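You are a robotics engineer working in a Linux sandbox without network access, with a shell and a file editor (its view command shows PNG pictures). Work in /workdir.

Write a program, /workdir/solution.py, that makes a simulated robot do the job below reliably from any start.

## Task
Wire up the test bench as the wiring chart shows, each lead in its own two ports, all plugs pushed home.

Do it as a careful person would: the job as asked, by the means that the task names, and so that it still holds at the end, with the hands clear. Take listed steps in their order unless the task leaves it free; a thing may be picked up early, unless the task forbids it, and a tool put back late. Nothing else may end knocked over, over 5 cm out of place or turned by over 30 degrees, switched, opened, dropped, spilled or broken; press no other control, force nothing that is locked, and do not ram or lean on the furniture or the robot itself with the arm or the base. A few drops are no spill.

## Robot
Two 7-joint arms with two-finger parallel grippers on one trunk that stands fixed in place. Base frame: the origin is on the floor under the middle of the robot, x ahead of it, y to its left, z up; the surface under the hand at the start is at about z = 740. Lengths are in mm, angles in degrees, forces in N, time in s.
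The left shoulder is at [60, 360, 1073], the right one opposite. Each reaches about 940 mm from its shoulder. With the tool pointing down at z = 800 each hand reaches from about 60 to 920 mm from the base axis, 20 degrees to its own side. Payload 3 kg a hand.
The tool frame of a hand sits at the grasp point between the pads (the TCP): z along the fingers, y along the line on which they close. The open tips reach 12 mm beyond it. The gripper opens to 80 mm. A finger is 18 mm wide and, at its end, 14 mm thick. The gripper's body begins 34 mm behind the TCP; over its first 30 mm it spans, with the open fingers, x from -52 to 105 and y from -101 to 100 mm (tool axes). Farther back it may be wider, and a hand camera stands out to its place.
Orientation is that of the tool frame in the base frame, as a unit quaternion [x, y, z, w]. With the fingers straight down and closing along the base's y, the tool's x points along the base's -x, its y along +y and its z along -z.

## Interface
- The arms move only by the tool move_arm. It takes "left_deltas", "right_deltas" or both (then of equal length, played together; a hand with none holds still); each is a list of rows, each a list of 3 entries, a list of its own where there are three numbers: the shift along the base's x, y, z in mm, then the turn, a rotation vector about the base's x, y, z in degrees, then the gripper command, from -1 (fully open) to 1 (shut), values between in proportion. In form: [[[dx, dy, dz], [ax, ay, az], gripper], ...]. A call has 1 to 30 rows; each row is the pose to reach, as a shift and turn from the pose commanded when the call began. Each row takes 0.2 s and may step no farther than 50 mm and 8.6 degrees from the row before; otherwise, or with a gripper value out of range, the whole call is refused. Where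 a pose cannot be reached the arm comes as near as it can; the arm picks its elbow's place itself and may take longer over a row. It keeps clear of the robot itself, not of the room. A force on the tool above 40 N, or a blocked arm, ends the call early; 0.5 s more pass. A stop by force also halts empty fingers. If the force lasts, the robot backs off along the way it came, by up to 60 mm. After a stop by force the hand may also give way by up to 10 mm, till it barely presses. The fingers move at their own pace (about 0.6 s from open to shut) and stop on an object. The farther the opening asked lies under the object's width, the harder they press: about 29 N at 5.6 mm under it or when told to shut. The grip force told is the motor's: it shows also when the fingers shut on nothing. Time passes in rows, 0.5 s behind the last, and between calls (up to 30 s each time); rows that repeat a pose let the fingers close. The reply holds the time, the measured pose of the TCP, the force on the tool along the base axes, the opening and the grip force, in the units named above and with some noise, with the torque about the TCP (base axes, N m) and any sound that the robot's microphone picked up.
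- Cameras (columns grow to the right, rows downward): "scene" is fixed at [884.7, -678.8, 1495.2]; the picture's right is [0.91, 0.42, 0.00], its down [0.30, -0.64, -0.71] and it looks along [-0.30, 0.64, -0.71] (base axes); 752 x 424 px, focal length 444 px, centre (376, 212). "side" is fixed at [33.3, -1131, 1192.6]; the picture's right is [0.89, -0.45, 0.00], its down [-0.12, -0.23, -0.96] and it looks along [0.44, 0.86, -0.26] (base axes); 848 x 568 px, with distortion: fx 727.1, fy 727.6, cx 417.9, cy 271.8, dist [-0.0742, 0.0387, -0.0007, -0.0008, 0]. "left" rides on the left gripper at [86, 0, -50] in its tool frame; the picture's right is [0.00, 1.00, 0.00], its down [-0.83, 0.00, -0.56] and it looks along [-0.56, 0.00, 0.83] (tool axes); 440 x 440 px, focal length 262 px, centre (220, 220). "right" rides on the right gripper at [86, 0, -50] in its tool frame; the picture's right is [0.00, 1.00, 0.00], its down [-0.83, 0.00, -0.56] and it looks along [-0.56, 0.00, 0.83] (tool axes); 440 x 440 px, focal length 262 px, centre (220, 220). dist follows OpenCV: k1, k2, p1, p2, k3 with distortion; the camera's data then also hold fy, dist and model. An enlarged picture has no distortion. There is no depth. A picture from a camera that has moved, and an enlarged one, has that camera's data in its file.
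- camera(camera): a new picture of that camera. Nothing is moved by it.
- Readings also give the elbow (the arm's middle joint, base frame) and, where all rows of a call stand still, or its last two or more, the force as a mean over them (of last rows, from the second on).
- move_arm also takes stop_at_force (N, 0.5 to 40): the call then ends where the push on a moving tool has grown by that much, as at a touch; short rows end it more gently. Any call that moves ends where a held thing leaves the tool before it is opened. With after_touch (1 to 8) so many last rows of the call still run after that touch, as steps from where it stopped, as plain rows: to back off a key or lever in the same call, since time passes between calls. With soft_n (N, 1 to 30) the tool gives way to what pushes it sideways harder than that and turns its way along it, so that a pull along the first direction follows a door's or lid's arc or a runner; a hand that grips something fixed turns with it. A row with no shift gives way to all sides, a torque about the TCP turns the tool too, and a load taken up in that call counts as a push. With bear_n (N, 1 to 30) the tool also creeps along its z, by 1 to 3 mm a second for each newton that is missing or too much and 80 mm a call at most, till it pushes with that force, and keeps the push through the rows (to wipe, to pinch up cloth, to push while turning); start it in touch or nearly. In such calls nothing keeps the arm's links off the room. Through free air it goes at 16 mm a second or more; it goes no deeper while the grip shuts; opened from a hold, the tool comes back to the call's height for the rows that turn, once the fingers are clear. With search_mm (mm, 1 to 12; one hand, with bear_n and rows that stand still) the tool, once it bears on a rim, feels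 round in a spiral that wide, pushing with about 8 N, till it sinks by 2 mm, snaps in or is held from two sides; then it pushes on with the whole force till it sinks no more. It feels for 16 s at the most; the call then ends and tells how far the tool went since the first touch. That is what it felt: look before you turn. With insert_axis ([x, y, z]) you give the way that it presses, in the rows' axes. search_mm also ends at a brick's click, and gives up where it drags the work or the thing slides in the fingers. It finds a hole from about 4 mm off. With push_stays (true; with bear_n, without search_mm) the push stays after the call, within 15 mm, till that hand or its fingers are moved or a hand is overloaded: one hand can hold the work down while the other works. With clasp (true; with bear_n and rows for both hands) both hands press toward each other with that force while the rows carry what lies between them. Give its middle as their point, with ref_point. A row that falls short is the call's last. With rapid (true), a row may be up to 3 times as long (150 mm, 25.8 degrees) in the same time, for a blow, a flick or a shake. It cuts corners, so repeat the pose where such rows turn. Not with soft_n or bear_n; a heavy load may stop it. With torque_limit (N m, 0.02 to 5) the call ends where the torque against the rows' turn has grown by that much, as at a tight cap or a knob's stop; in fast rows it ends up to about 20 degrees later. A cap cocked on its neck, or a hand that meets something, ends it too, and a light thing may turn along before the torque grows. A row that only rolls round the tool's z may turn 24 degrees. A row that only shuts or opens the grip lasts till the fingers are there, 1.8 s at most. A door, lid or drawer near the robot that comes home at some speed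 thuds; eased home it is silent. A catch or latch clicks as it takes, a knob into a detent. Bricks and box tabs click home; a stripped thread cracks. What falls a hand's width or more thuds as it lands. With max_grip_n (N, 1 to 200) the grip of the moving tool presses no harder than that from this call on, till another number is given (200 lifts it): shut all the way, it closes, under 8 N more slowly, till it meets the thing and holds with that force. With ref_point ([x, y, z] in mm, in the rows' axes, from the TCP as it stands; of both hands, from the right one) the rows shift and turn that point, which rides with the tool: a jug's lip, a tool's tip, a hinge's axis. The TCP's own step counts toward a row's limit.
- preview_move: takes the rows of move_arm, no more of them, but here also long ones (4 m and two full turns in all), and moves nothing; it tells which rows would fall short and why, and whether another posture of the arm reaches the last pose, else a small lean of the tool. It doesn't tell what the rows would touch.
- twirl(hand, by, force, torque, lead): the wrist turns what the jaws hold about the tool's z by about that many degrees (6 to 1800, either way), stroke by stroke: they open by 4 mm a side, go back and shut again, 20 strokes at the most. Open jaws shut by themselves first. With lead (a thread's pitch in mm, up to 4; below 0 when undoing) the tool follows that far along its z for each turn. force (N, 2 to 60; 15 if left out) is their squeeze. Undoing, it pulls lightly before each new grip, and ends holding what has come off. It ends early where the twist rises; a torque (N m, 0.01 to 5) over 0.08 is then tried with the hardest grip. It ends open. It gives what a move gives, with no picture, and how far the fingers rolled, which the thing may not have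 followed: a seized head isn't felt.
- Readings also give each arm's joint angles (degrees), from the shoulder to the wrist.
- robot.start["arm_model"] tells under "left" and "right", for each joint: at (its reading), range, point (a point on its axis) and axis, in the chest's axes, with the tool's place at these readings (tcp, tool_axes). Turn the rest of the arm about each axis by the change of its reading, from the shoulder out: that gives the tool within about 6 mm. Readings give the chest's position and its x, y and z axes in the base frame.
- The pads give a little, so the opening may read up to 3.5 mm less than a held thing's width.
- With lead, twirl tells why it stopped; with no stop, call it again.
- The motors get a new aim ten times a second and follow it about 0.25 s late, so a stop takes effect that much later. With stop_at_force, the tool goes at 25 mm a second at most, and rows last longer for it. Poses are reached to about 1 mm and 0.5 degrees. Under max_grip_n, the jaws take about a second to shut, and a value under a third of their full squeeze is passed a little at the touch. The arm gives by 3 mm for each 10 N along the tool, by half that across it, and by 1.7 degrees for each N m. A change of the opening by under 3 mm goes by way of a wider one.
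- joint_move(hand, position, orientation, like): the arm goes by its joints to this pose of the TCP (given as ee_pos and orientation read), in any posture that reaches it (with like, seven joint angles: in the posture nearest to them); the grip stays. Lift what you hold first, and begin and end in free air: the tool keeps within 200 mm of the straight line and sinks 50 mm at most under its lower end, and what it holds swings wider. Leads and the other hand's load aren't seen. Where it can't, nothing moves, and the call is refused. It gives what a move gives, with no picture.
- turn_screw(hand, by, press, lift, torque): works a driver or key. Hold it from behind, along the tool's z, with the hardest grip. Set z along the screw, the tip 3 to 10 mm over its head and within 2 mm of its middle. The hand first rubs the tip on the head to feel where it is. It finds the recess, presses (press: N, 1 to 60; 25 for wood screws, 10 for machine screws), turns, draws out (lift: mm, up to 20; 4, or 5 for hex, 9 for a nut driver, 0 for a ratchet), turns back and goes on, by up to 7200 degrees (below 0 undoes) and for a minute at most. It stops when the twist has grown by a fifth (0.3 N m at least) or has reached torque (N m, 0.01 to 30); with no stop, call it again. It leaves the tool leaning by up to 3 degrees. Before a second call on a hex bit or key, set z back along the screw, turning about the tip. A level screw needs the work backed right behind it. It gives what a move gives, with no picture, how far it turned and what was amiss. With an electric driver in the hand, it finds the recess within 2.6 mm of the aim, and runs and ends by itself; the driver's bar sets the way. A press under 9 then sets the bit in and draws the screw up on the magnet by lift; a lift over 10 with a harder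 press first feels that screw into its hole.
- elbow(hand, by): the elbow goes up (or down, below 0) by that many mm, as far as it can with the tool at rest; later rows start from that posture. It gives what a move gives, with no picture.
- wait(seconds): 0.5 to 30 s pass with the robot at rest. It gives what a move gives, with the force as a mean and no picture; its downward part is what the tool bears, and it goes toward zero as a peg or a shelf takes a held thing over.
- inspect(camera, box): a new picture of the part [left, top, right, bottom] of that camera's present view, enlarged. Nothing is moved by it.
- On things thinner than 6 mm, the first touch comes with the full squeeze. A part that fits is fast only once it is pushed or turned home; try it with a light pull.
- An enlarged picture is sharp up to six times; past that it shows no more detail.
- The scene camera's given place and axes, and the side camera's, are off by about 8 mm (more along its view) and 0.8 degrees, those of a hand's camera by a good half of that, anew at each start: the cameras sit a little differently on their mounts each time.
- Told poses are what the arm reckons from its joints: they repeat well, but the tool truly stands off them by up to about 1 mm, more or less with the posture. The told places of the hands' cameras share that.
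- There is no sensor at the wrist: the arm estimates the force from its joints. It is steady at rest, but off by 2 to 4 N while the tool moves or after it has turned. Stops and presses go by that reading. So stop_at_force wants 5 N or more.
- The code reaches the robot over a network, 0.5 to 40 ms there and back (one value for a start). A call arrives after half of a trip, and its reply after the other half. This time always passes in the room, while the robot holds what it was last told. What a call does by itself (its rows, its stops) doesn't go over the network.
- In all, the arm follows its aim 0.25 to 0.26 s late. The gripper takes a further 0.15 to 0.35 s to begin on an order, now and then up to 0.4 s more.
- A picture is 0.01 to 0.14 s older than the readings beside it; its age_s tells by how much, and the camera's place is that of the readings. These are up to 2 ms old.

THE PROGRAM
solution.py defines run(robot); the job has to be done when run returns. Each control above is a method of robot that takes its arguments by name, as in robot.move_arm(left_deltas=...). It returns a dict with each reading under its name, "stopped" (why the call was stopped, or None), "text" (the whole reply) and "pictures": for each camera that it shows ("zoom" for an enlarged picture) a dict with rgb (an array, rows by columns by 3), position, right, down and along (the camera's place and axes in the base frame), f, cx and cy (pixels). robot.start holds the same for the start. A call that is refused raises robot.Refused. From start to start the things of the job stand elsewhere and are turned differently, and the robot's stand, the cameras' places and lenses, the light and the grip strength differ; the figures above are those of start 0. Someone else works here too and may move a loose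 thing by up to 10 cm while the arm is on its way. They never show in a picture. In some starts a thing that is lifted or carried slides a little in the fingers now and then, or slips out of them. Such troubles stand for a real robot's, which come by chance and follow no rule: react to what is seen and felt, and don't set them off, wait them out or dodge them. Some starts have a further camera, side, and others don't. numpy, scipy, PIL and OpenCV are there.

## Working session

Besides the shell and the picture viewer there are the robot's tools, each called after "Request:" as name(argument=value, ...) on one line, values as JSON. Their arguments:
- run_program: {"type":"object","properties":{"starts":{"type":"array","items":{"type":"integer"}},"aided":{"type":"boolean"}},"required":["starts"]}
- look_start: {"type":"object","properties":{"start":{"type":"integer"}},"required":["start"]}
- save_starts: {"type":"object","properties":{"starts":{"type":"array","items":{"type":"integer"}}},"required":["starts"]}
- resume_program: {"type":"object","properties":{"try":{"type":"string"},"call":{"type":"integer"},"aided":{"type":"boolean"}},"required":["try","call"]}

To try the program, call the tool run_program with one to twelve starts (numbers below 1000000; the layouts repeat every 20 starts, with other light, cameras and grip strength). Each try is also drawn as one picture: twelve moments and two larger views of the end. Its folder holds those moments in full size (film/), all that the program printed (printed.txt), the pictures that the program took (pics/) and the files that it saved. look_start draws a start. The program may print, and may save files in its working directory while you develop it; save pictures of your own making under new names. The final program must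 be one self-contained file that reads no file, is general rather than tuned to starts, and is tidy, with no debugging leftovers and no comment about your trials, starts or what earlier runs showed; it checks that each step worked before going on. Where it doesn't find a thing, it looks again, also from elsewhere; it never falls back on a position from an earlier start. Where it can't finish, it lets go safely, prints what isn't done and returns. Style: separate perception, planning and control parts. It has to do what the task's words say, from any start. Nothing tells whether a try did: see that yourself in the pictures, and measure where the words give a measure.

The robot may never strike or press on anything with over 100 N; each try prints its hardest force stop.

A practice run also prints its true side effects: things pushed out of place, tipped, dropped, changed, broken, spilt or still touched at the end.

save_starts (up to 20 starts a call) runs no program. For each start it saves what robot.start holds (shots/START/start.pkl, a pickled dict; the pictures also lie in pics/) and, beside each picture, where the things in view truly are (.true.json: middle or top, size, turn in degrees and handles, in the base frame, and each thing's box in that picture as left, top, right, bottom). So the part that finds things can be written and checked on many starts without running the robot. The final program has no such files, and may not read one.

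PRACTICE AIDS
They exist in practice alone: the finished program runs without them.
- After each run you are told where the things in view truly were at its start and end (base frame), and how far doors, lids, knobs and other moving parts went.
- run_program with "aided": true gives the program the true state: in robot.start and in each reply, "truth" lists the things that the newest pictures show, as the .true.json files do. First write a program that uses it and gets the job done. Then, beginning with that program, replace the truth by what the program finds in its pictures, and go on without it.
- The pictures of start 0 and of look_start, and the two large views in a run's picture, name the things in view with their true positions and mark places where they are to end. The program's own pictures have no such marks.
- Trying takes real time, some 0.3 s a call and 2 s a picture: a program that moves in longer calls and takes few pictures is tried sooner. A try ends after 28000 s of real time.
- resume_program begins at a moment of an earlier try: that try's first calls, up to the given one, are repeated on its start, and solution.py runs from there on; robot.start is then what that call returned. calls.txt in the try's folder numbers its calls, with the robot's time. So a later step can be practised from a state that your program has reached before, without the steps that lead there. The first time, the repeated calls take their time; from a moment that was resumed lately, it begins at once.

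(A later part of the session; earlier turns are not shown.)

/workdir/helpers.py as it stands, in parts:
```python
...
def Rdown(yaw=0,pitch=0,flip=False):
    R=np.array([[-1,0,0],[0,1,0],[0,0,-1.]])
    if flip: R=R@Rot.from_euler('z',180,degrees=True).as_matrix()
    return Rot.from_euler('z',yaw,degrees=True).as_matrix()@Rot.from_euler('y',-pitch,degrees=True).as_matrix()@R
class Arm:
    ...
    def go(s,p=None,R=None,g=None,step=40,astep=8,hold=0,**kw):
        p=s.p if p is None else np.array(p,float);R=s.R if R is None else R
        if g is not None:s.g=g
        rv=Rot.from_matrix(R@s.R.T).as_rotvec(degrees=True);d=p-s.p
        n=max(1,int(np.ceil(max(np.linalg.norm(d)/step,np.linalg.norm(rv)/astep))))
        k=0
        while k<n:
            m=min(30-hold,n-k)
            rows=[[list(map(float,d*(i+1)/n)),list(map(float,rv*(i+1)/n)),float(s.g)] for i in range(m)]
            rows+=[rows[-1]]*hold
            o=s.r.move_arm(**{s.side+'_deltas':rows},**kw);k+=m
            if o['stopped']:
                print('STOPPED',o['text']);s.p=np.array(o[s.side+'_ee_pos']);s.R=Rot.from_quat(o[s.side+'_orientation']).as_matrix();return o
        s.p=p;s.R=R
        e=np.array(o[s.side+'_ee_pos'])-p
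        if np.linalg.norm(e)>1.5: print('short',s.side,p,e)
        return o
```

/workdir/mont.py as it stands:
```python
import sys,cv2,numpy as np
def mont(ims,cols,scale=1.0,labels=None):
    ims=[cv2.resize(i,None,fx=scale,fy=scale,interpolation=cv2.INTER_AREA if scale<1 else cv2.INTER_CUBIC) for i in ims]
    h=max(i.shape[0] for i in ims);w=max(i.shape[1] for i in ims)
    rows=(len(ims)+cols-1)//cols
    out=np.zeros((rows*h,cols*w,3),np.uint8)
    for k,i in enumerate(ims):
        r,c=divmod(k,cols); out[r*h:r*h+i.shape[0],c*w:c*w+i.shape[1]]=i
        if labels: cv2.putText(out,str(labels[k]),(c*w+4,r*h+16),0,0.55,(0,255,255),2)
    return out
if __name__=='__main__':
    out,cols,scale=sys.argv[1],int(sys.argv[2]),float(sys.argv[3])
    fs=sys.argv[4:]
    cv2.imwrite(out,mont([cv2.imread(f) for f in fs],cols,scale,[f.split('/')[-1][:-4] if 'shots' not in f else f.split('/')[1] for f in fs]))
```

Request:
run_program(starts=[0], aided=true)

```text
start 0: the program ran to its end; ended at 74 s after 67 calls; force stops 0; side effects: none; picture: runs/004_start0/film.png
truly, at the start (base frame, mm): black lead middle [535.0, 288.0, 743.0]; black plug middle [640.0, 349.0, 745.0], turned -72.0 degrees; black plug middle [656.0, 299.0, 745.0], turned -72.0 degrees; red lead middle [540.0, 157.0, 743.0]; red plug middle [660.0, 175.0, 745.0], turned -93.0 degrees; red plug middle [657.0, 124.0, 745.0], turned -93.0 degrees; blue lead middle [492.0, 3.0, 743.0]; blue plug middle [594.0, 55.0, 745.0], turned -69.0 degrees; blue plug middle [618.0, 10.0, 745.0], turned -81.0 degrees; yellow lead middle [513.0, -115.0, 744.0]; yellow plug middle [622.0, -60.0, 745.0], turned -65.0 degrees; yellow plug middle [632.0, -107.0, 745.0], turned -81.0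 degrees; white lead middle [540.0, -204.0, 743.0]; white plug middle [645.0, -172.0, 744.0], turned -95.0 degrees; white plug middle [665.0, -228.0, 743.0], turned -87.0 degrees; green lead middle [496.0, -209.0, 742.0]
truly, at the end (base frame, mm): black lead middle [535.0, 288.0, 743.0]; black plug middle [640.0, 349.0, 745.0], turned -72.0 degrees; black plug middle [656.0, 299.0, 745.0], turned -72.0 degrees; red lead middle [540.0, 157.0, 743.0]; red plug middle [660.0, 175.0, 745.0], turned -93.0 degrees; red plug middle [657.0, 124.0, 745.0], turned -93.0 degrees; blue lead middle [492.0, 3.0, 743.0]; blue plug middle [594.0, 55.0, 745.0], turned -69.0 degrees; blue plug middle [618.0, 10.0, 745.0], turned -81.0 degrees; yellow lead middle [513.0, -115.0, 744.0]; yellow plug middle [622.0, -60.0, 745.0], turned -65.0 degrees; yellow plug middle [632.0, -107.0, 745.0], turned -81.0 degrees; white lead middle [540.0, -204.0, 743.0]; white plug middle [645.0, -172.0, 744.0], turned -95.0 degrees; white plug middle [665.0, -228.0, 743.0], turned -87.0 degrees; green lead middle [496.0, -209.0, 742.0]
short left [720.  20. 930.] [-2.8  2.5 -2.5]
short left [550. 300. 950.] [-3.9  3.  -2.4]
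short left [550. 300. 950.] [-3.6  2.8 -2.5]
short left [550. 300. 950.] [-3.6  2.8 -2.5]
short left [550. 300. 950.] [-3.6  2.8 -2.5]
short left [550. 300. 950.] [-3.6  2.8 -2.5]
short left [550. 300. 950.] [-3.6  2.8 -2.5]
```

```bash
cd /workdir; ls runs/004_start0; python3 - <<'E'
import pickle,numpy as np,cv2
from mont import mont
log=pickle.load(open('runs/004_start0/log.pkl','rb'))
ims=[]
for l in log[:2]:
    c=l['pic'];im=c['rgb'][...,::-1].copy();print(im.shape,c['f'])
    from scipy.spatial.transform import Rotation as Rot
    R=Rot.from_quat(l['q']).as_matrix();p=np.array(l['p'])
    def pr(P):
        d=np.array(P)-c['position'];z=d@c['along']
        return int(c['cx']+c['f']*(d@c['right'])/z),int(c['cy']+c['f']*(d@c['down'])/z)
    for a in range(-120,121,20):
        for z in range(-160,21,20):
            cv2.circle(im,pr(p+R@([a,0,z] if not ims else [0,a,z])),2,(0,0,255) if a and z else (0,255,0),-1)
    ims.append(im)
cv2.imwrite('v/a.png',mont(ims,2))
cv2.imwrite('v/b.png',mont([l['pic']['rgb'][...,::-1] for l in log[2:]],6,0.7,list(range(2,len(log)))))
E
```

```text
calls.txt
film
film.png
log.pkl
pics
printed.txt
solution.py
(572, 848, 3) 1606.5
(572, 848, 3) 1606.5
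```

View /workdir/v/a.png

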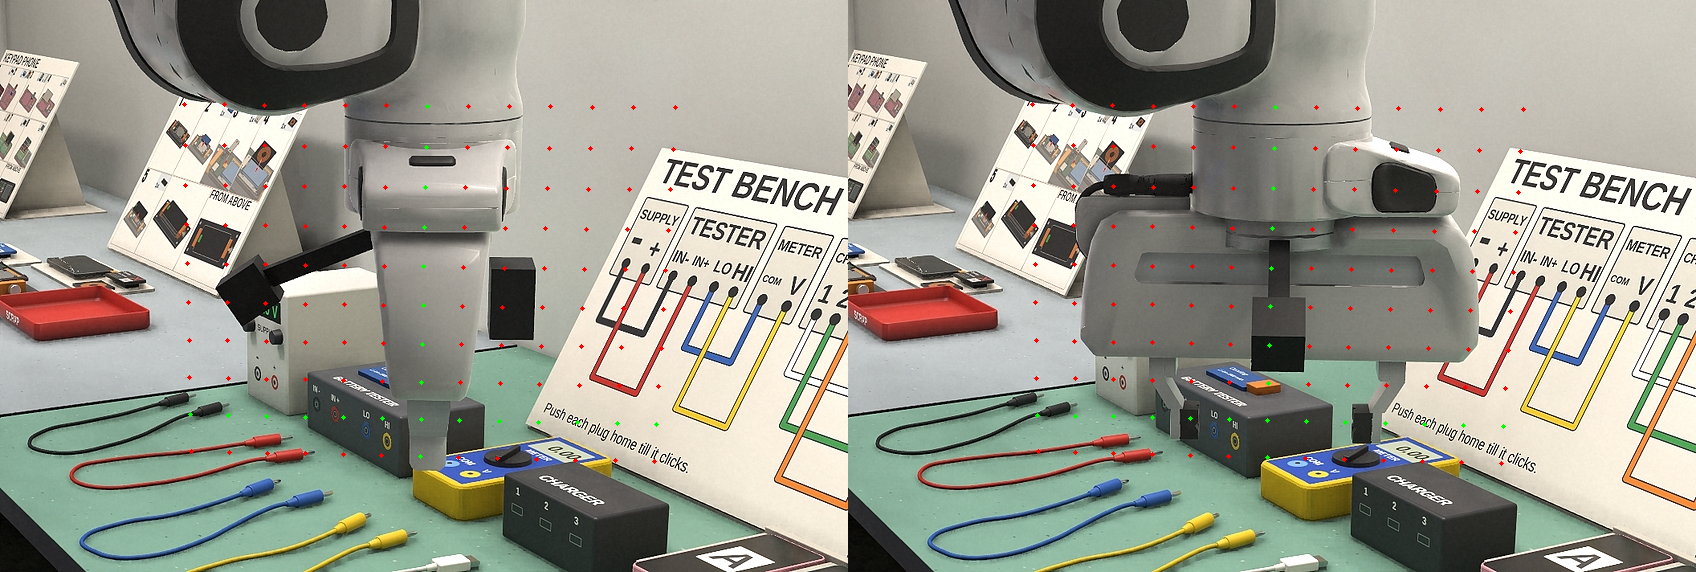

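View /workdir/v/b.png

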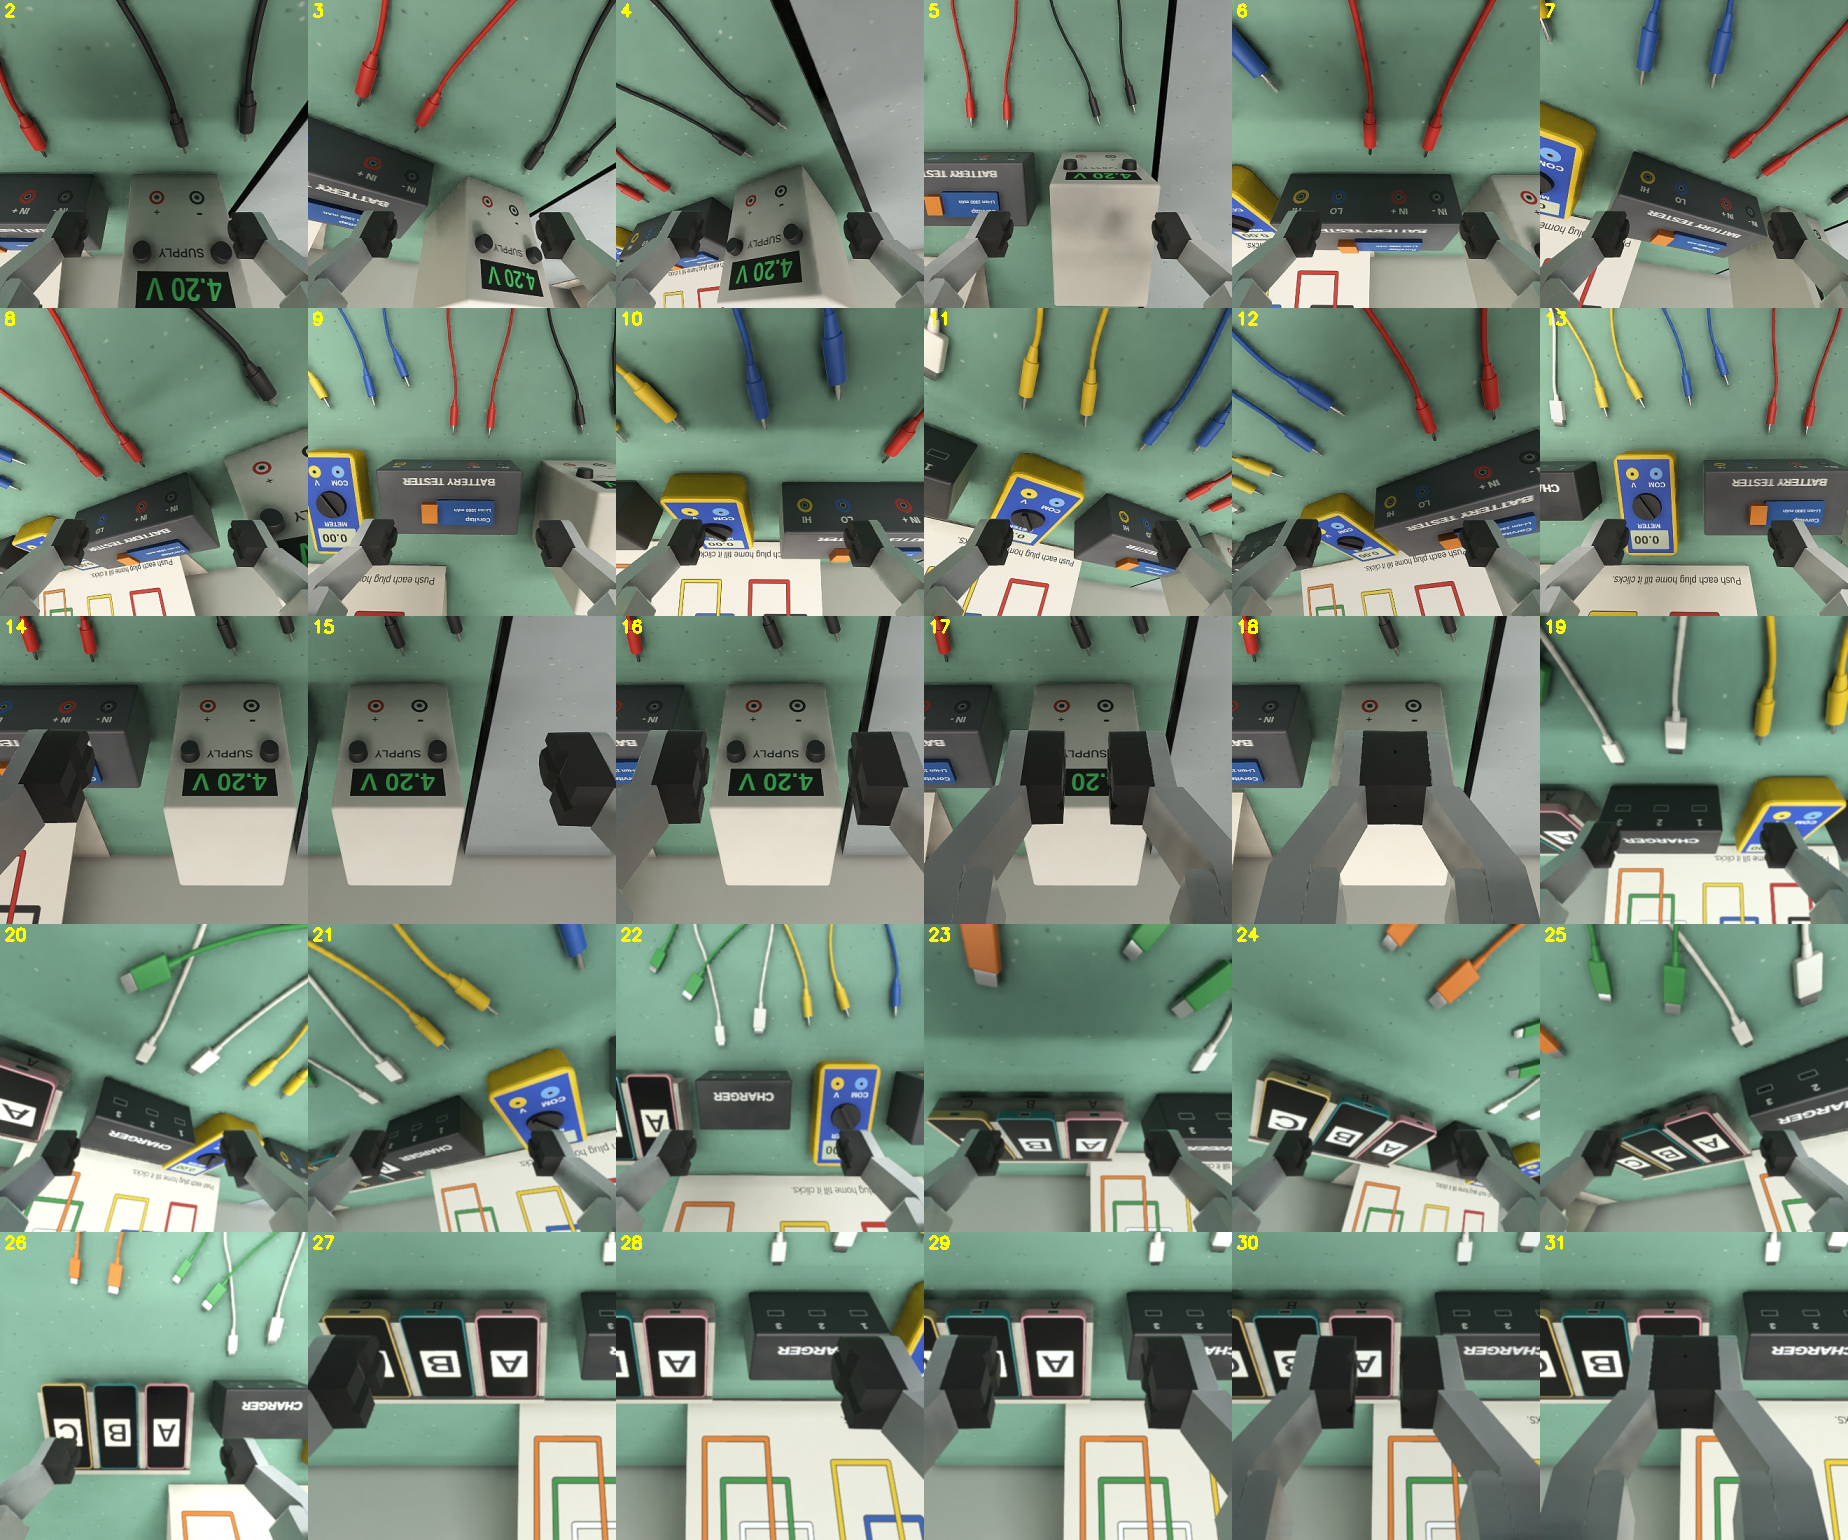

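```bash
cd /workdir; cat > ba0.py <<'E'
import pickle,numpy as np,cv2,itertools
from scipy.spatial.transform import Rotation as Rot
from scipy.optimize import least_squares
def cam(c,cal=np.zeros(6)):
    R=np.array([c['right'],c['down'],c['along']]).T
    U,_,V=np.linalg.svd(R);R=U@V
    return c['position']+R@cal[:3],R@Rot.from_rotvec(cal[3:6],degrees=True).as_matrix()
def rays(c,uv,cal=np.zeros(6)):
    p,R=cam(c,cal);uv=np.atleast_2d(uv)
    d=np.c_[(uv[:,0]+.5-c['cx'])/c['f'],(uv[:,1]+.5-c['cy'])/c['f'],np.ones(len(uv))]@R.T
    return p,d/np.linalg.norm(d,axis=1)[:,None]
def proj(c,P,cal=np.zeros(6)):
    p,R=cam(c,cal);q=(np.asarray(P)-p)@R
    return np.stack([c['cx']-.5+c['f']*q[...,0]/q[...,2],c['cy']-.5+c['f']*q[...,1]/q[...,2]],-1)
def rect(c,o,ex,ey,w,h,s,cal=np.zeros(6)):
    X,Y=np.meshgrid(np.arange(w)*s,np.arange(h)*s)
    uv=proj(c,np.asarray(o)+X[...,None]*np.asarray(ex)+Y[...,None]*np.asarray(ey),cal).astype(np.float32)
    return cv2.remap(c['rgb'],uv[...,0],uv[...,1],cv2.INTER_CUBIC)
def calib(pics):
    sift=cv2.SIFT_create(contrastThreshold=0.015,enable_precise_upscale=True)
    F=[]
    for c in pics:
        g=cv2.cvtColor(c['rgb'],cv2.COLOR_RGB2GRAY)
        k,d=sift.detectAndCompute(g,None);F.append((np.array([x.pt for x in k]),d))
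    M=[]
    for i,j in itertools.combinations(range(len(pics)),2):
        m=cv2.BFMatcher().knnMatch(F[i][1],F[j][1],k=2)
        m=[a for a,b in m if a.distance<0.8*b.distance]
        if not m: continue
        a=F[i][0][[x.queryIdx for x in m]];b=F[j][0][[x.trainIdx for x in m]]
        ok=np.linalg.norm(a-b,axis=1)>4
        M.append((i,j,a[ok],b[ok]))
    def res(cal,M):
        out=[]
        for i,j,a,b in M:
            if len(a)==0: out.append(np.zeros(0));continue
            p,d=rays(pics[i],a,cal);q,e=rays(pics[j],b,cal)
            n=np.cross(d,e);n/=np.linalg.norm(n,axis=1)[:,None]
            out.append(n@(p-q))
        return out
    cal=np.zeros(6)
    for th in (8,3,1.5):
        r=res(cal,M);M2=[(i,j,a[abs(x)<th],b[abs(x)<th]) for (i,j,a,b),x in zip(M,r)]
        s=least_squares(lambda c:np.r_[np.concatenate(res(c,M2)),c[:3]/20,c[3:]/2],cal,loss='cauchy',f_scale=th/5);cal=s.x
        print(th,len(s.fun),np.median(abs(s.fun)),cal.round(2))
    print('sd',(np.sqrt(np.diag(np.linalg.inv(s.jac.T@s.jac)))*.3).round(2))
    return cal
if __name__=='__main__':
    log=pickle.load(open('runs/004_start0/log.pkl','rb'))
    cl=calib([l['pic'] for l in log[2:14]]);cr=calib([l['pic'] for l in log[19:27]])
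    pickle.dump((cl,cr),open('cal0.pkl','wb'))
    for l in log[2:14]:
        R=Rot.from_quat(l['q']).as_matrix();p,Rc=cam(l['pic'])
        print((R.T@(p-l['p'])).round(2),(R.T@Rc)[:,2].round(4))
E
python3 ba0.py
```

```text
8 630 0.5384253315038843 [-1.13 -1.48 -1.92  0.   -0.56 -0.3 ]
3 527 0.3617166486965544 [-0.86 -0.98 -2.31  0.06 -0.64 -0.29]
1.5 455 0.239999561801252 [-0.5  -0.93 -2.23  0.1  -0.72 -0.27]
sd [0.16 0.39 0.32 0.05 0.04 0.02]
8 684 0.4621913603388964 [ 1.72  3.14 -2.93 -0.53  0.19 -0.22]
3 580 0.3330959246847723 [ 1.88  2.9  -3.16 -0.61  0.13 -0.24]
1.5 497 0.2687199435447789 [ 1.88  2.96 -3.16 -0.62  0.12 -0.25]
sd [0.14 0.29 0.26 0.04 0.03 0.01]
[ 87.08   1.1  -49.72] [-5.629e-01 -3.000e-04  8.265e-01]
[ 86.25   1.24 -49.9 ] [-5.632e-01  2.000e-04  8.263e-01]
[ 87.22   0.95 -49.86] [-5.616e-01 -4.000e-04  8.274e-01]
[ 86.07   1.23 -49.37] [-5.619e-01  1.000e-04  8.272e-01]
[ 86.61   1.02 -49.91] [-0.5619 -0.      0.8272]
[ 85.92   0.99 -49.84] [-5.634e-01  8.000e-04  8.262e-01]
[ 87.45   0.74 -50.06] [-0.5624  0.0009  0.8269]
[ 86.26   1.51 -49.76] [-5.610e-01 -3.000e-04  8.278e-01]
[ 86.74   1.24 -49.84] [-0.5617  0.001   0.8273]
[ 86.06   1.29 -49.79] [-0.5626  0.001   0.8268]
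[ 87.32   0.72 -49.83] [-5.614e-01  5.000e-04  8.276e-01]
[ 86.35   1.34 -49.36] [-5.627e-01  2.000e-04  8.267e-01]
```

```bash
cd /workdir; cat > g1.py <<'E'
from ba0 import *
from mont import mont
log=pickle.load(open('runs/004_start0/log.pkl','rb'));cl,cr=pickle.load(open('cal0.pkl','rb'))
def tri(obs):
    A=np.zeros((3,3));b=np.zeros(3);L=[]
    for k,uv in obs:
        p,d=rays(log[k]['pic'],uv,cl if log[k]['side']=='left' else cr);d=d[0];M=np.eye(3)-np.outer(d,d);A+=M;b+=M@p;L.append((M,p))
    X=np.linalg.solve(A,b);return X,[round(float(np.linalg.norm(M@(X-p))),2) for M,p in L]
def sweep(ks,o,ex,ey,w,h,rng,s=0.5):
    n=np.cross(ex,ey);best=[]
    for t in rng:
        ims=[rect(log[k]['pic'],np.array(o)+t*n,ex,ey,int(w/s),int(h/s),s,cl if log[k]['side']=='left' else cr).astype(np.float32) for k in ks]
        ims=[cv2.GaussianBlur(i,(0,0),1)-cv2.GaussianBlur(i,(0,0),6) for i in ims]
        ims=[i/np.linalg.norm(i) for i in ims]
        best.append(np.mean([np.sum(a*b) for a,b in itertools.combinations(ims,2)]))
    k=int(np.argmax(best));print(np.array(o)+rng[k]*n,round(best[k],2));return np.array(o)+rng[k]*n
def show(k,o,ex,ey,w,h,s=0.25):
    im=rect(log[k]['pic'],o,ex,ey,int(w/s),int(h/s),s,cl if log[k]['side']=='left' else cr)[...,::-1].copy()
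    o=np.array(o,float)
    for ax,(e,L) in enumerate(((ex,w),(ey,h))):
        a=int(np.argmax(np.abs(e)))
        for v in range(-1000,1000,10):
            t=(v-o[a])/e[a]
            if 0<t<L:
                t=int(t/s)
                if ax==0: cv2.line(im,(t,0),(t,8),(0,0,255),1);(v%20==0) and cv2.putText(im,str(v),(t-12,20),0,.35,(0,0,255))
                else: cv2.line(im,(0,t),(8,t),(0,0,255),1);(v%20==0) and cv2.putText(im,str(v),(10,t+4),0,.35,(0,0,255))
    return im
if __name__=='__main__':
    ex=np.array([0,-1.,0]);ey=np.array([0,0,-1.])
    a=sweep([2,3,4],[730,310,790],ex,ey,60,40,np.arange(-30,30,.25))
    b=sweep([6,7,8],[730,200,785],ex,ey,110,40,np.arange(-30,30,.25))
    c=sweep([19,20,21],[730,-125,785],ex,ey,80,40,np.arange(-30,30,.25))
    d=sweep([23,24,25],[730,-250,775],ex,ey,130,30,np.arange(-30,30,.25))
    cv2.imwrite('v/a.png',mont([show(2,[a[0],380,870],ex,ey,210,140),show(6,[b[0],230,870],ex,ey,210,140),show(19,[c[0],-40,820],ex,ey,210,90),show(23,[d[0],-230,820],ex,ey,210,90)],2))
E
python3 g1.py
```

```text
[717.5 310.  790. ] 0.82
[717.75 200.   785.  ] 0.89
[ 717.75 -125.    785.  ] 0.66
[ 718. -250.  775.] 0.79
```

View /workdir/v/a.png

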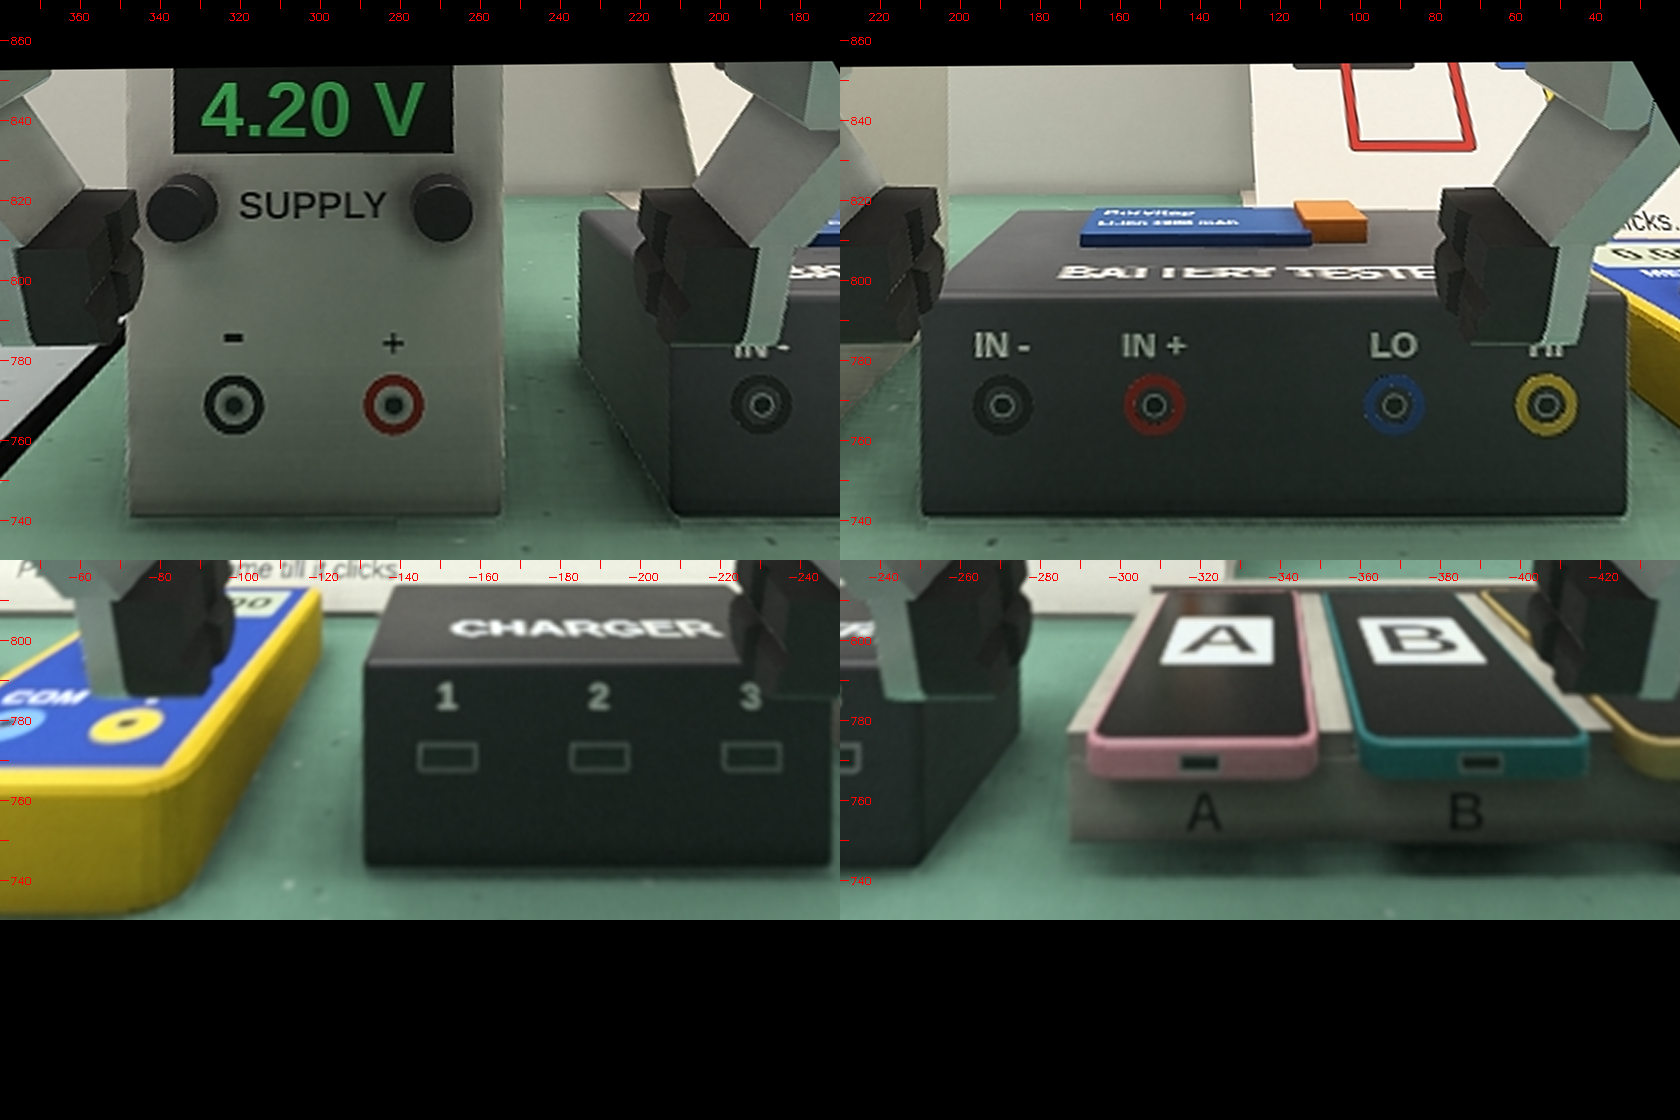

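```bash
cd /workdir; cat > g2.py <<'E'
from ba0 import *
from mont import mont
ims=[]
for i in range(20):
    s=pickle.load(open(f'shots/{i}/start.pkl','rb'));p=s['pictures']
    S=2.5;w,h=int(1100/S),int(560/S)
    a=rect(p['left'],[960,550,765],[0,-1,0],[-1,0,0],w,h,S);b=rect(p['right'],[960,550,765],[0,-1,0],[-1,0,0],w,h,S)
    m=int((550-(s['left_ee_pos'][1]+s['right_ee_pos'][1])/2)/S)
    a[:,m:]=b[:,m:]
    a=a[...,::-1].copy()
    for x in (500,600,700,800): cv2.line(a,(0,int((960-x)/S)),(10,int((960-x)/S)),(0,0,255),2)
    for y in range(-400,500,100): cv2.line(a,(int((550-y)/S),h-8),(int((550-y)/S),h),(0,0,255),2 if y else 4)
    ims.append(a)
cv2.imwrite('v/a.png',mont(ims,4,1,list(range(20))))
E
python3 g2.py
```

```text
(no output)
```

View /workdir/v/a.png

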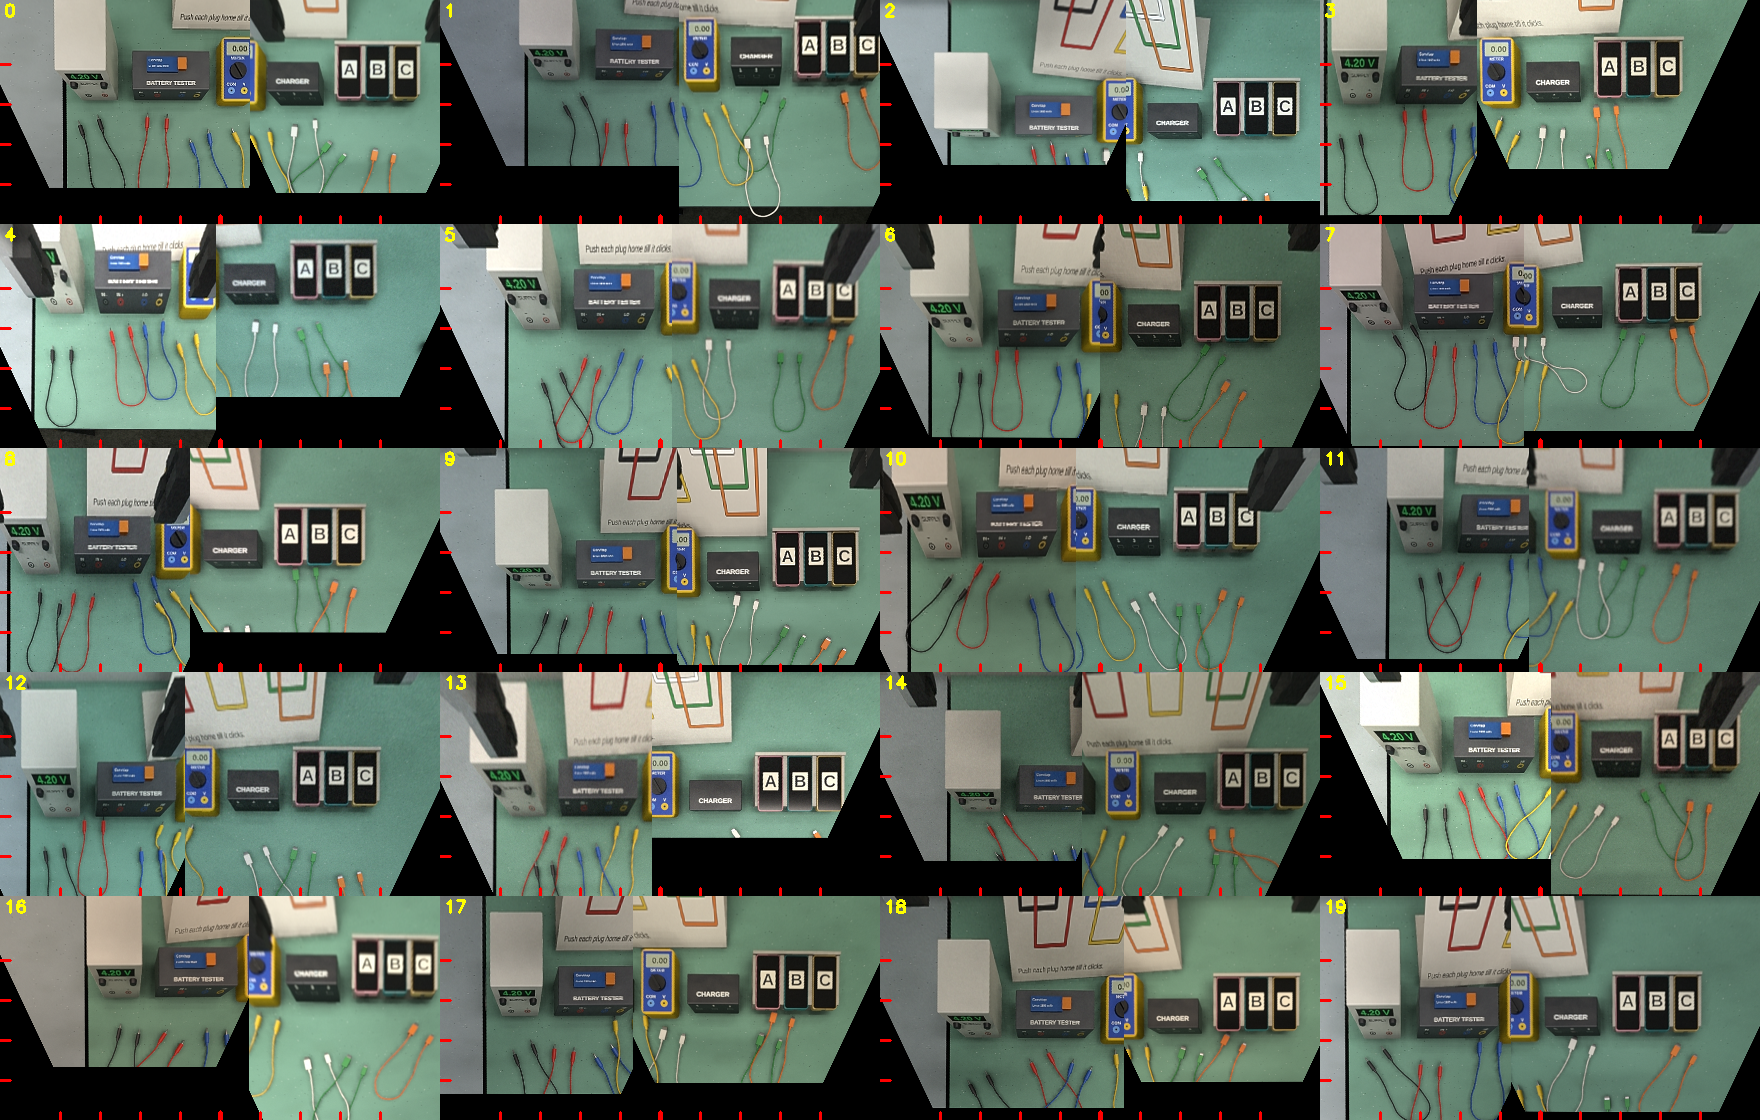

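```bash
cd /workdir; python3 - <<'E'
s=open('helpers.py').read()
s=s.replace("""        if np.linalg.norm(e)>1.5: print('short',s.side,p,e)
""","""        if np.linalg.norm(e)>2 and not kw: print('short',s.side,p,e);s.p=p+e;s.R=Rot.from_quat(o[s.side+'_orientation']).as_matrix()
""")
open('helpers.py','w').write(s)
E
cat helpers.py > solution.py; cat >> solution.py <<'E'
def run(robot):
    L=Arm(robot,'left');Rr=Arm(robot,'right')
    log=[]
    def snap(a,box=None):
        last=robot.wait(seconds=0.5)
        o=robot.camera(camera=a.side) if box is None else robot.inspect(camera=a.side,box=box)
        log.append(dict(side=a.side,pic=list(o['pictures'].values())[0],st={k:v for k,v in last.items() if k not in('pictures','truth')}))
    def look(a,P,yaw,pitch,dist):
        R=Rdown(yaw,pitch);a.go(np.array(P)-R@(np.array([86,0,-50])+dist*np.array([-.562,0,.827])),R)
    L.go([520,150,950],Rdown())
    look(Rr,[500,150,1000],90,45,300)
    snap(Rr,[130,130,310,310])
    L.go(R=Rdown(90));snap(Rr,[110,110,330,330])
    L.go(R=Rdown(0));L.go(R=Rdown(-90));snap(Rr,[110,110,330,330])
    L.go(R=Rdown(0))
    Rr.go([500,-300,1000],Rdown())
    look(L,[650,150,745],0,-34,130);snap(L,[140,140,300,300])
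    look(L,[720,300,865],0,-34,200);snap(L)
    look(L,[720,300,820],0,20,220);snap(L)
    look(L,[720,300,820],30,0,220);snap(L)
    L.go([500,300,1000],Rdown())
    look(Rr,[650,-200,745],0,-34,130);snap(Rr,[140,140,300,300])
    look(Rr,[740,-40,770],0,-25,150);snap(Rr,[110,110,330,330])
    look(Rr,[740,-40,770],0,10,150);snap(Rr,[110,110,330,330])
    Rr.go([500,-300,1000],Rdown())
    pickle.dump(log,open('log.pkl','wb'))
E
```

```text
(no output)
```

Request:
run_program(starts=[0], aided=true)

```text
start 0: the program ran to its end; ended at 43 s after 36 calls; force stops 7, the hardest at 56 N; side effects: none; picture: runs/005_start0/film.png
truly, at the start (base frame, mm): black lead middle [535.0, 288.0, 743.0]; black plug middle [640.0, 349.0, 745.0], turned -72.0 degrees; black plug middle [656.0, 299.0, 745.0], turned -72.0 degrees; red lead middle [540.0, 157.0, 743.0]; red plug middle [660.0, 175.0, 745.0], turned -93.0 degrees; red plug middle [657.0, 124.0, 745.0], turned -93.0 degrees; blue lead middle [492.0, 3.0, 743.0]; blue plug middle [594.0, 55.0, 745.0], turned -69.0 degrees; blue plug middle [618.0, 10.0, 745.0], turned -81.0 degrees; yellow lead middle [513.0, -115.0, 744.0]; yellow plug middle [622.0, -60.0, 745.0], turned -65.0 degrees; yellow plug middle [632.0, -107.0, 745.0], turned -81.0 degrees; white lead middle [540.0, -204.0, 743.0]; white plug middle [645.0, -172.0, 744.0], turned -95.0 degrees; white plug middle [665.0, -228.0, 743.0], turned -87.0 degrees; green lead middle [496.0, -209.0, 742.0]
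truly, at the end (base frame, mm): black lead middle [535.0, 288.0, 743.0]; black plug middle [640.0, 349.0, 745.0], turned -72.0 degrees; black plug middle [656.0, 299.0, 745.0], turned -72.0 degrees; red lead middle [540.0, 157.0, 743.0]; red plug middle [660.0, 175.0, 745.0], turned -93.0 degrees; red plug middle [657.0, 124.0, 745.0], turned -93.0 degrees; blue lead middle [492.0, 3.0, 743.0]; blue plug middle [594.0, 55.0, 745.0], turned -69.0 degrees; blue plug middle [618.0, 10.0, 745.0], turned -81.0 degrees; yellow lead middle [513.0, -115.0, 744.0]; yellow plug middle [622.0, -60.0, 745.0], turned -65.0 degrees; yellow plug middle [632.0, -107.0, 745.0], turned -81.0 degrees; white lead middle [540.0, -204.0, 743.0]; white plug middle [645.0, -172.0, 744.0], turned -95.0 degrees; white plug middle [665.0, -228.0, 743.0], turned -87.0 degrees; green lead middle [496.0, -209.0, 742.0]
 [71.9, -343.8, 1399.0]
left joints allow a turn about the tool's z of: [240.0, -120.0]
chest position: [0.0, -0.0, 1073.0]
chest axes: [[1.0, 0.0001, -0.0001], [-0.0001, 1.0, 0.0001], [0.0001, -0.0001, 1.0]]
stops so far: 5, the hardest at 53 N
stopped in row 2 (left hand): the force on the tool passed its limit at 40 N (the readings are from after the stop); the commanded pose is now the measured one
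STOPPED time_s: 36.5
left_ee_pos: [674.5, 152.5, 829.0]
left_orientation: [0.032, 0.969, -0.013, -0.245]
left_wrist_force: [1.3, -1.1, -1.2]
left_ft_torque: [0.11, 0.26, -0.09]
left_width: 80.0
left_finger_force: 0.1
left_joint angles: [10.6, 52.6, 8.1, 72.2, 2.2, 82.5, 12.5]
left_elbow: [353.0, 292.7, 1200.0]
right_ee_pos: [711.9, -163.0, 797.3]
right_orientation: [0.024, 0.959, -0.007, -0.283]
right_wrist_force: [-0.7, 0.2, 2.7]
right_ft_torque: [-0.1, 0.18, -0.11]
right_width: 80.0
right_finger_force: 0.0
right_joint angles: [10.0, 74.5, 11.2, 37.3, -2.1, 100.4, 19.3]
right_elbow: [378.9, -286.9, 1079.9]
right hand out of reach, approached as far as the arm can: row 2 (row 2: the arm is stretched; short by 16.0 mm and 1.0 degrees)
right joints allow a turn about the tool's z of: [100.0, -230.0]
chest position: [0.0, -0.0, 1073.0]
chest axes: [[1.0, 0.0004, 0.0], [-0.0004, 1.0, 0.0], [0.0, 0.0, 1.0]]
stops so far: 6, the hardest at 56 N
stopped in row 3 (right hand): the force on the tool passed its limit at 56 N (the readings are from after the stop); the commanded pose is now the measured one
STOPPED time_s: 39.5
left_ee_pos: [674.2, 153.0, 828.4]
left_orientation: [0.033, 0.969, -0.013, -0.246]
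left_wrist_force: [-0.5, -1.5, 0.3]
left_ft_torque: [0.21, 0.18, 0.03]
left_width: 80.0
left_finger_force: 0.0
left_joint angles: [10.6, 52.6, 8.1, 72.3, 2.1, 82.5, 12.4]
left_elbow: [353.1, 292.9, 1199.8]
right_ee_pos: [727.2, -54.0, 836.9]
right_orientation: [-0.008, 0.999, -0.006, 0.047]
right_wrist_force: [1.1, 1.8, -1.6]
right_ft_torque: [-0.1, 0.09, 0.04]
right_width: 80.0
right_finger_force: 0.1
right_joint angles: [18.9, 47.3, 7.7, 84.3, -12.1, 44.6, 31.3]
right_elbow: [328.2, -256.0, 1227.1]
right joints allow a turn about the tool's z of: [110.0, -260.0]
chest position: [0.0, 0.1, 1073.0]
chest axes: [[1.0, 0.0, 0.0], [0.0, 1.0, -0.0001], [0.0, 0.0001, 1.0]]
stops so far: 7, the hardest at 56 N
stopped in row 6 (right hand): the force on the tool passed its limit at 40 N (the readings are from after the stop); the commanded pose is now the measured one
```

```bash
cd /workdir; grep -E "^stopped|STOPPED|_ee_pos|short|out of reach" runs/005_start0/printed.txt | cut -c1-170; python3 - <<'E'
import pickle,numpy as np,cv2
from mont import mont
log=pickle.load(open('runs/005_start0/log.pkl','rb'))
cv2.imwrite('v/b.png',mont([l['pic']['rgb'][...,::-1] for l in log],4,1,list(range(len(log)))))
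E
```

```text
STOPPED time_s: 24.6
left_ee_pos: [687.1, 149.5, 791.4]
right_ee_pos: [500.4, -299.9, 1000.3]
stopped in row 6 (left hand): the force on the tool passed its limit at 42 N (the readings are from after the stop); the commanded pose is now the measured one
STOPPED time_s: 26.6
left_ee_pos: [688.9, 152.2, 812.3]
right_ee_pos: [500.5, -299.3, 1000.3]
stopped in row 3 (left hand): the force on the tool passed its limit at 53 N (the readings are from after the stop); the commanded pose is now the measured one
STOPPED time_s: 28.5
left_ee_pos: [684.1, 152.7, 817.6]
right_ee_pos: [500.4, -299.6, 1000.3]
stopped in row 2 (left hand): the force on the tool passed its limit at 40 N (the readings are from after the stop); the commanded pose is now the measured one
STOPPED time_s: 30.3
left_ee_pos: [682.7, 152.2, 823.0]
right_ee_pos: [500.6, -299.5, 1000.2]
stopped in row 2 (left hand): the force on the tool passed its limit at 40 N (the readings are from after the stop); the commanded pose is now the measured one
STOPPED time_s: 32.2
left_ee_pos: [674.5, 153.0, 828.9]
right_ee_pos: [500.2, -299.8, 1000.2]
stopped in row 2 (left hand): the force on the tool passed its limit at 40 N (the readings are from after the stop); the commanded pose is now the measured one
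STOPPED time_s: 36.5
left_ee_pos: [674.5, 152.5, 829.0]
right_ee_pos: [711.9, -163.0, 797.3]
right hand out of reach, approached as far as the arm can: row 2 (row 2: the arm is stretched; short by 16.0 mm and 1.0 degrees)
stopped in row 3 (right hand): the force on the tool passed its limit at 56 N (the readings are from after the stop); the commanded pose is now the measured one
STOPPED time_s: 39.5
left_ee_pos: [674.2, 153.0, 828.4]
right_ee_pos: [727.2, -54.0, 836.9]
stopped in row 6 (right hand): the force on the tool passed its limit at 40 N (the readings are from after the stop); the commanded pose is now the measured one
```

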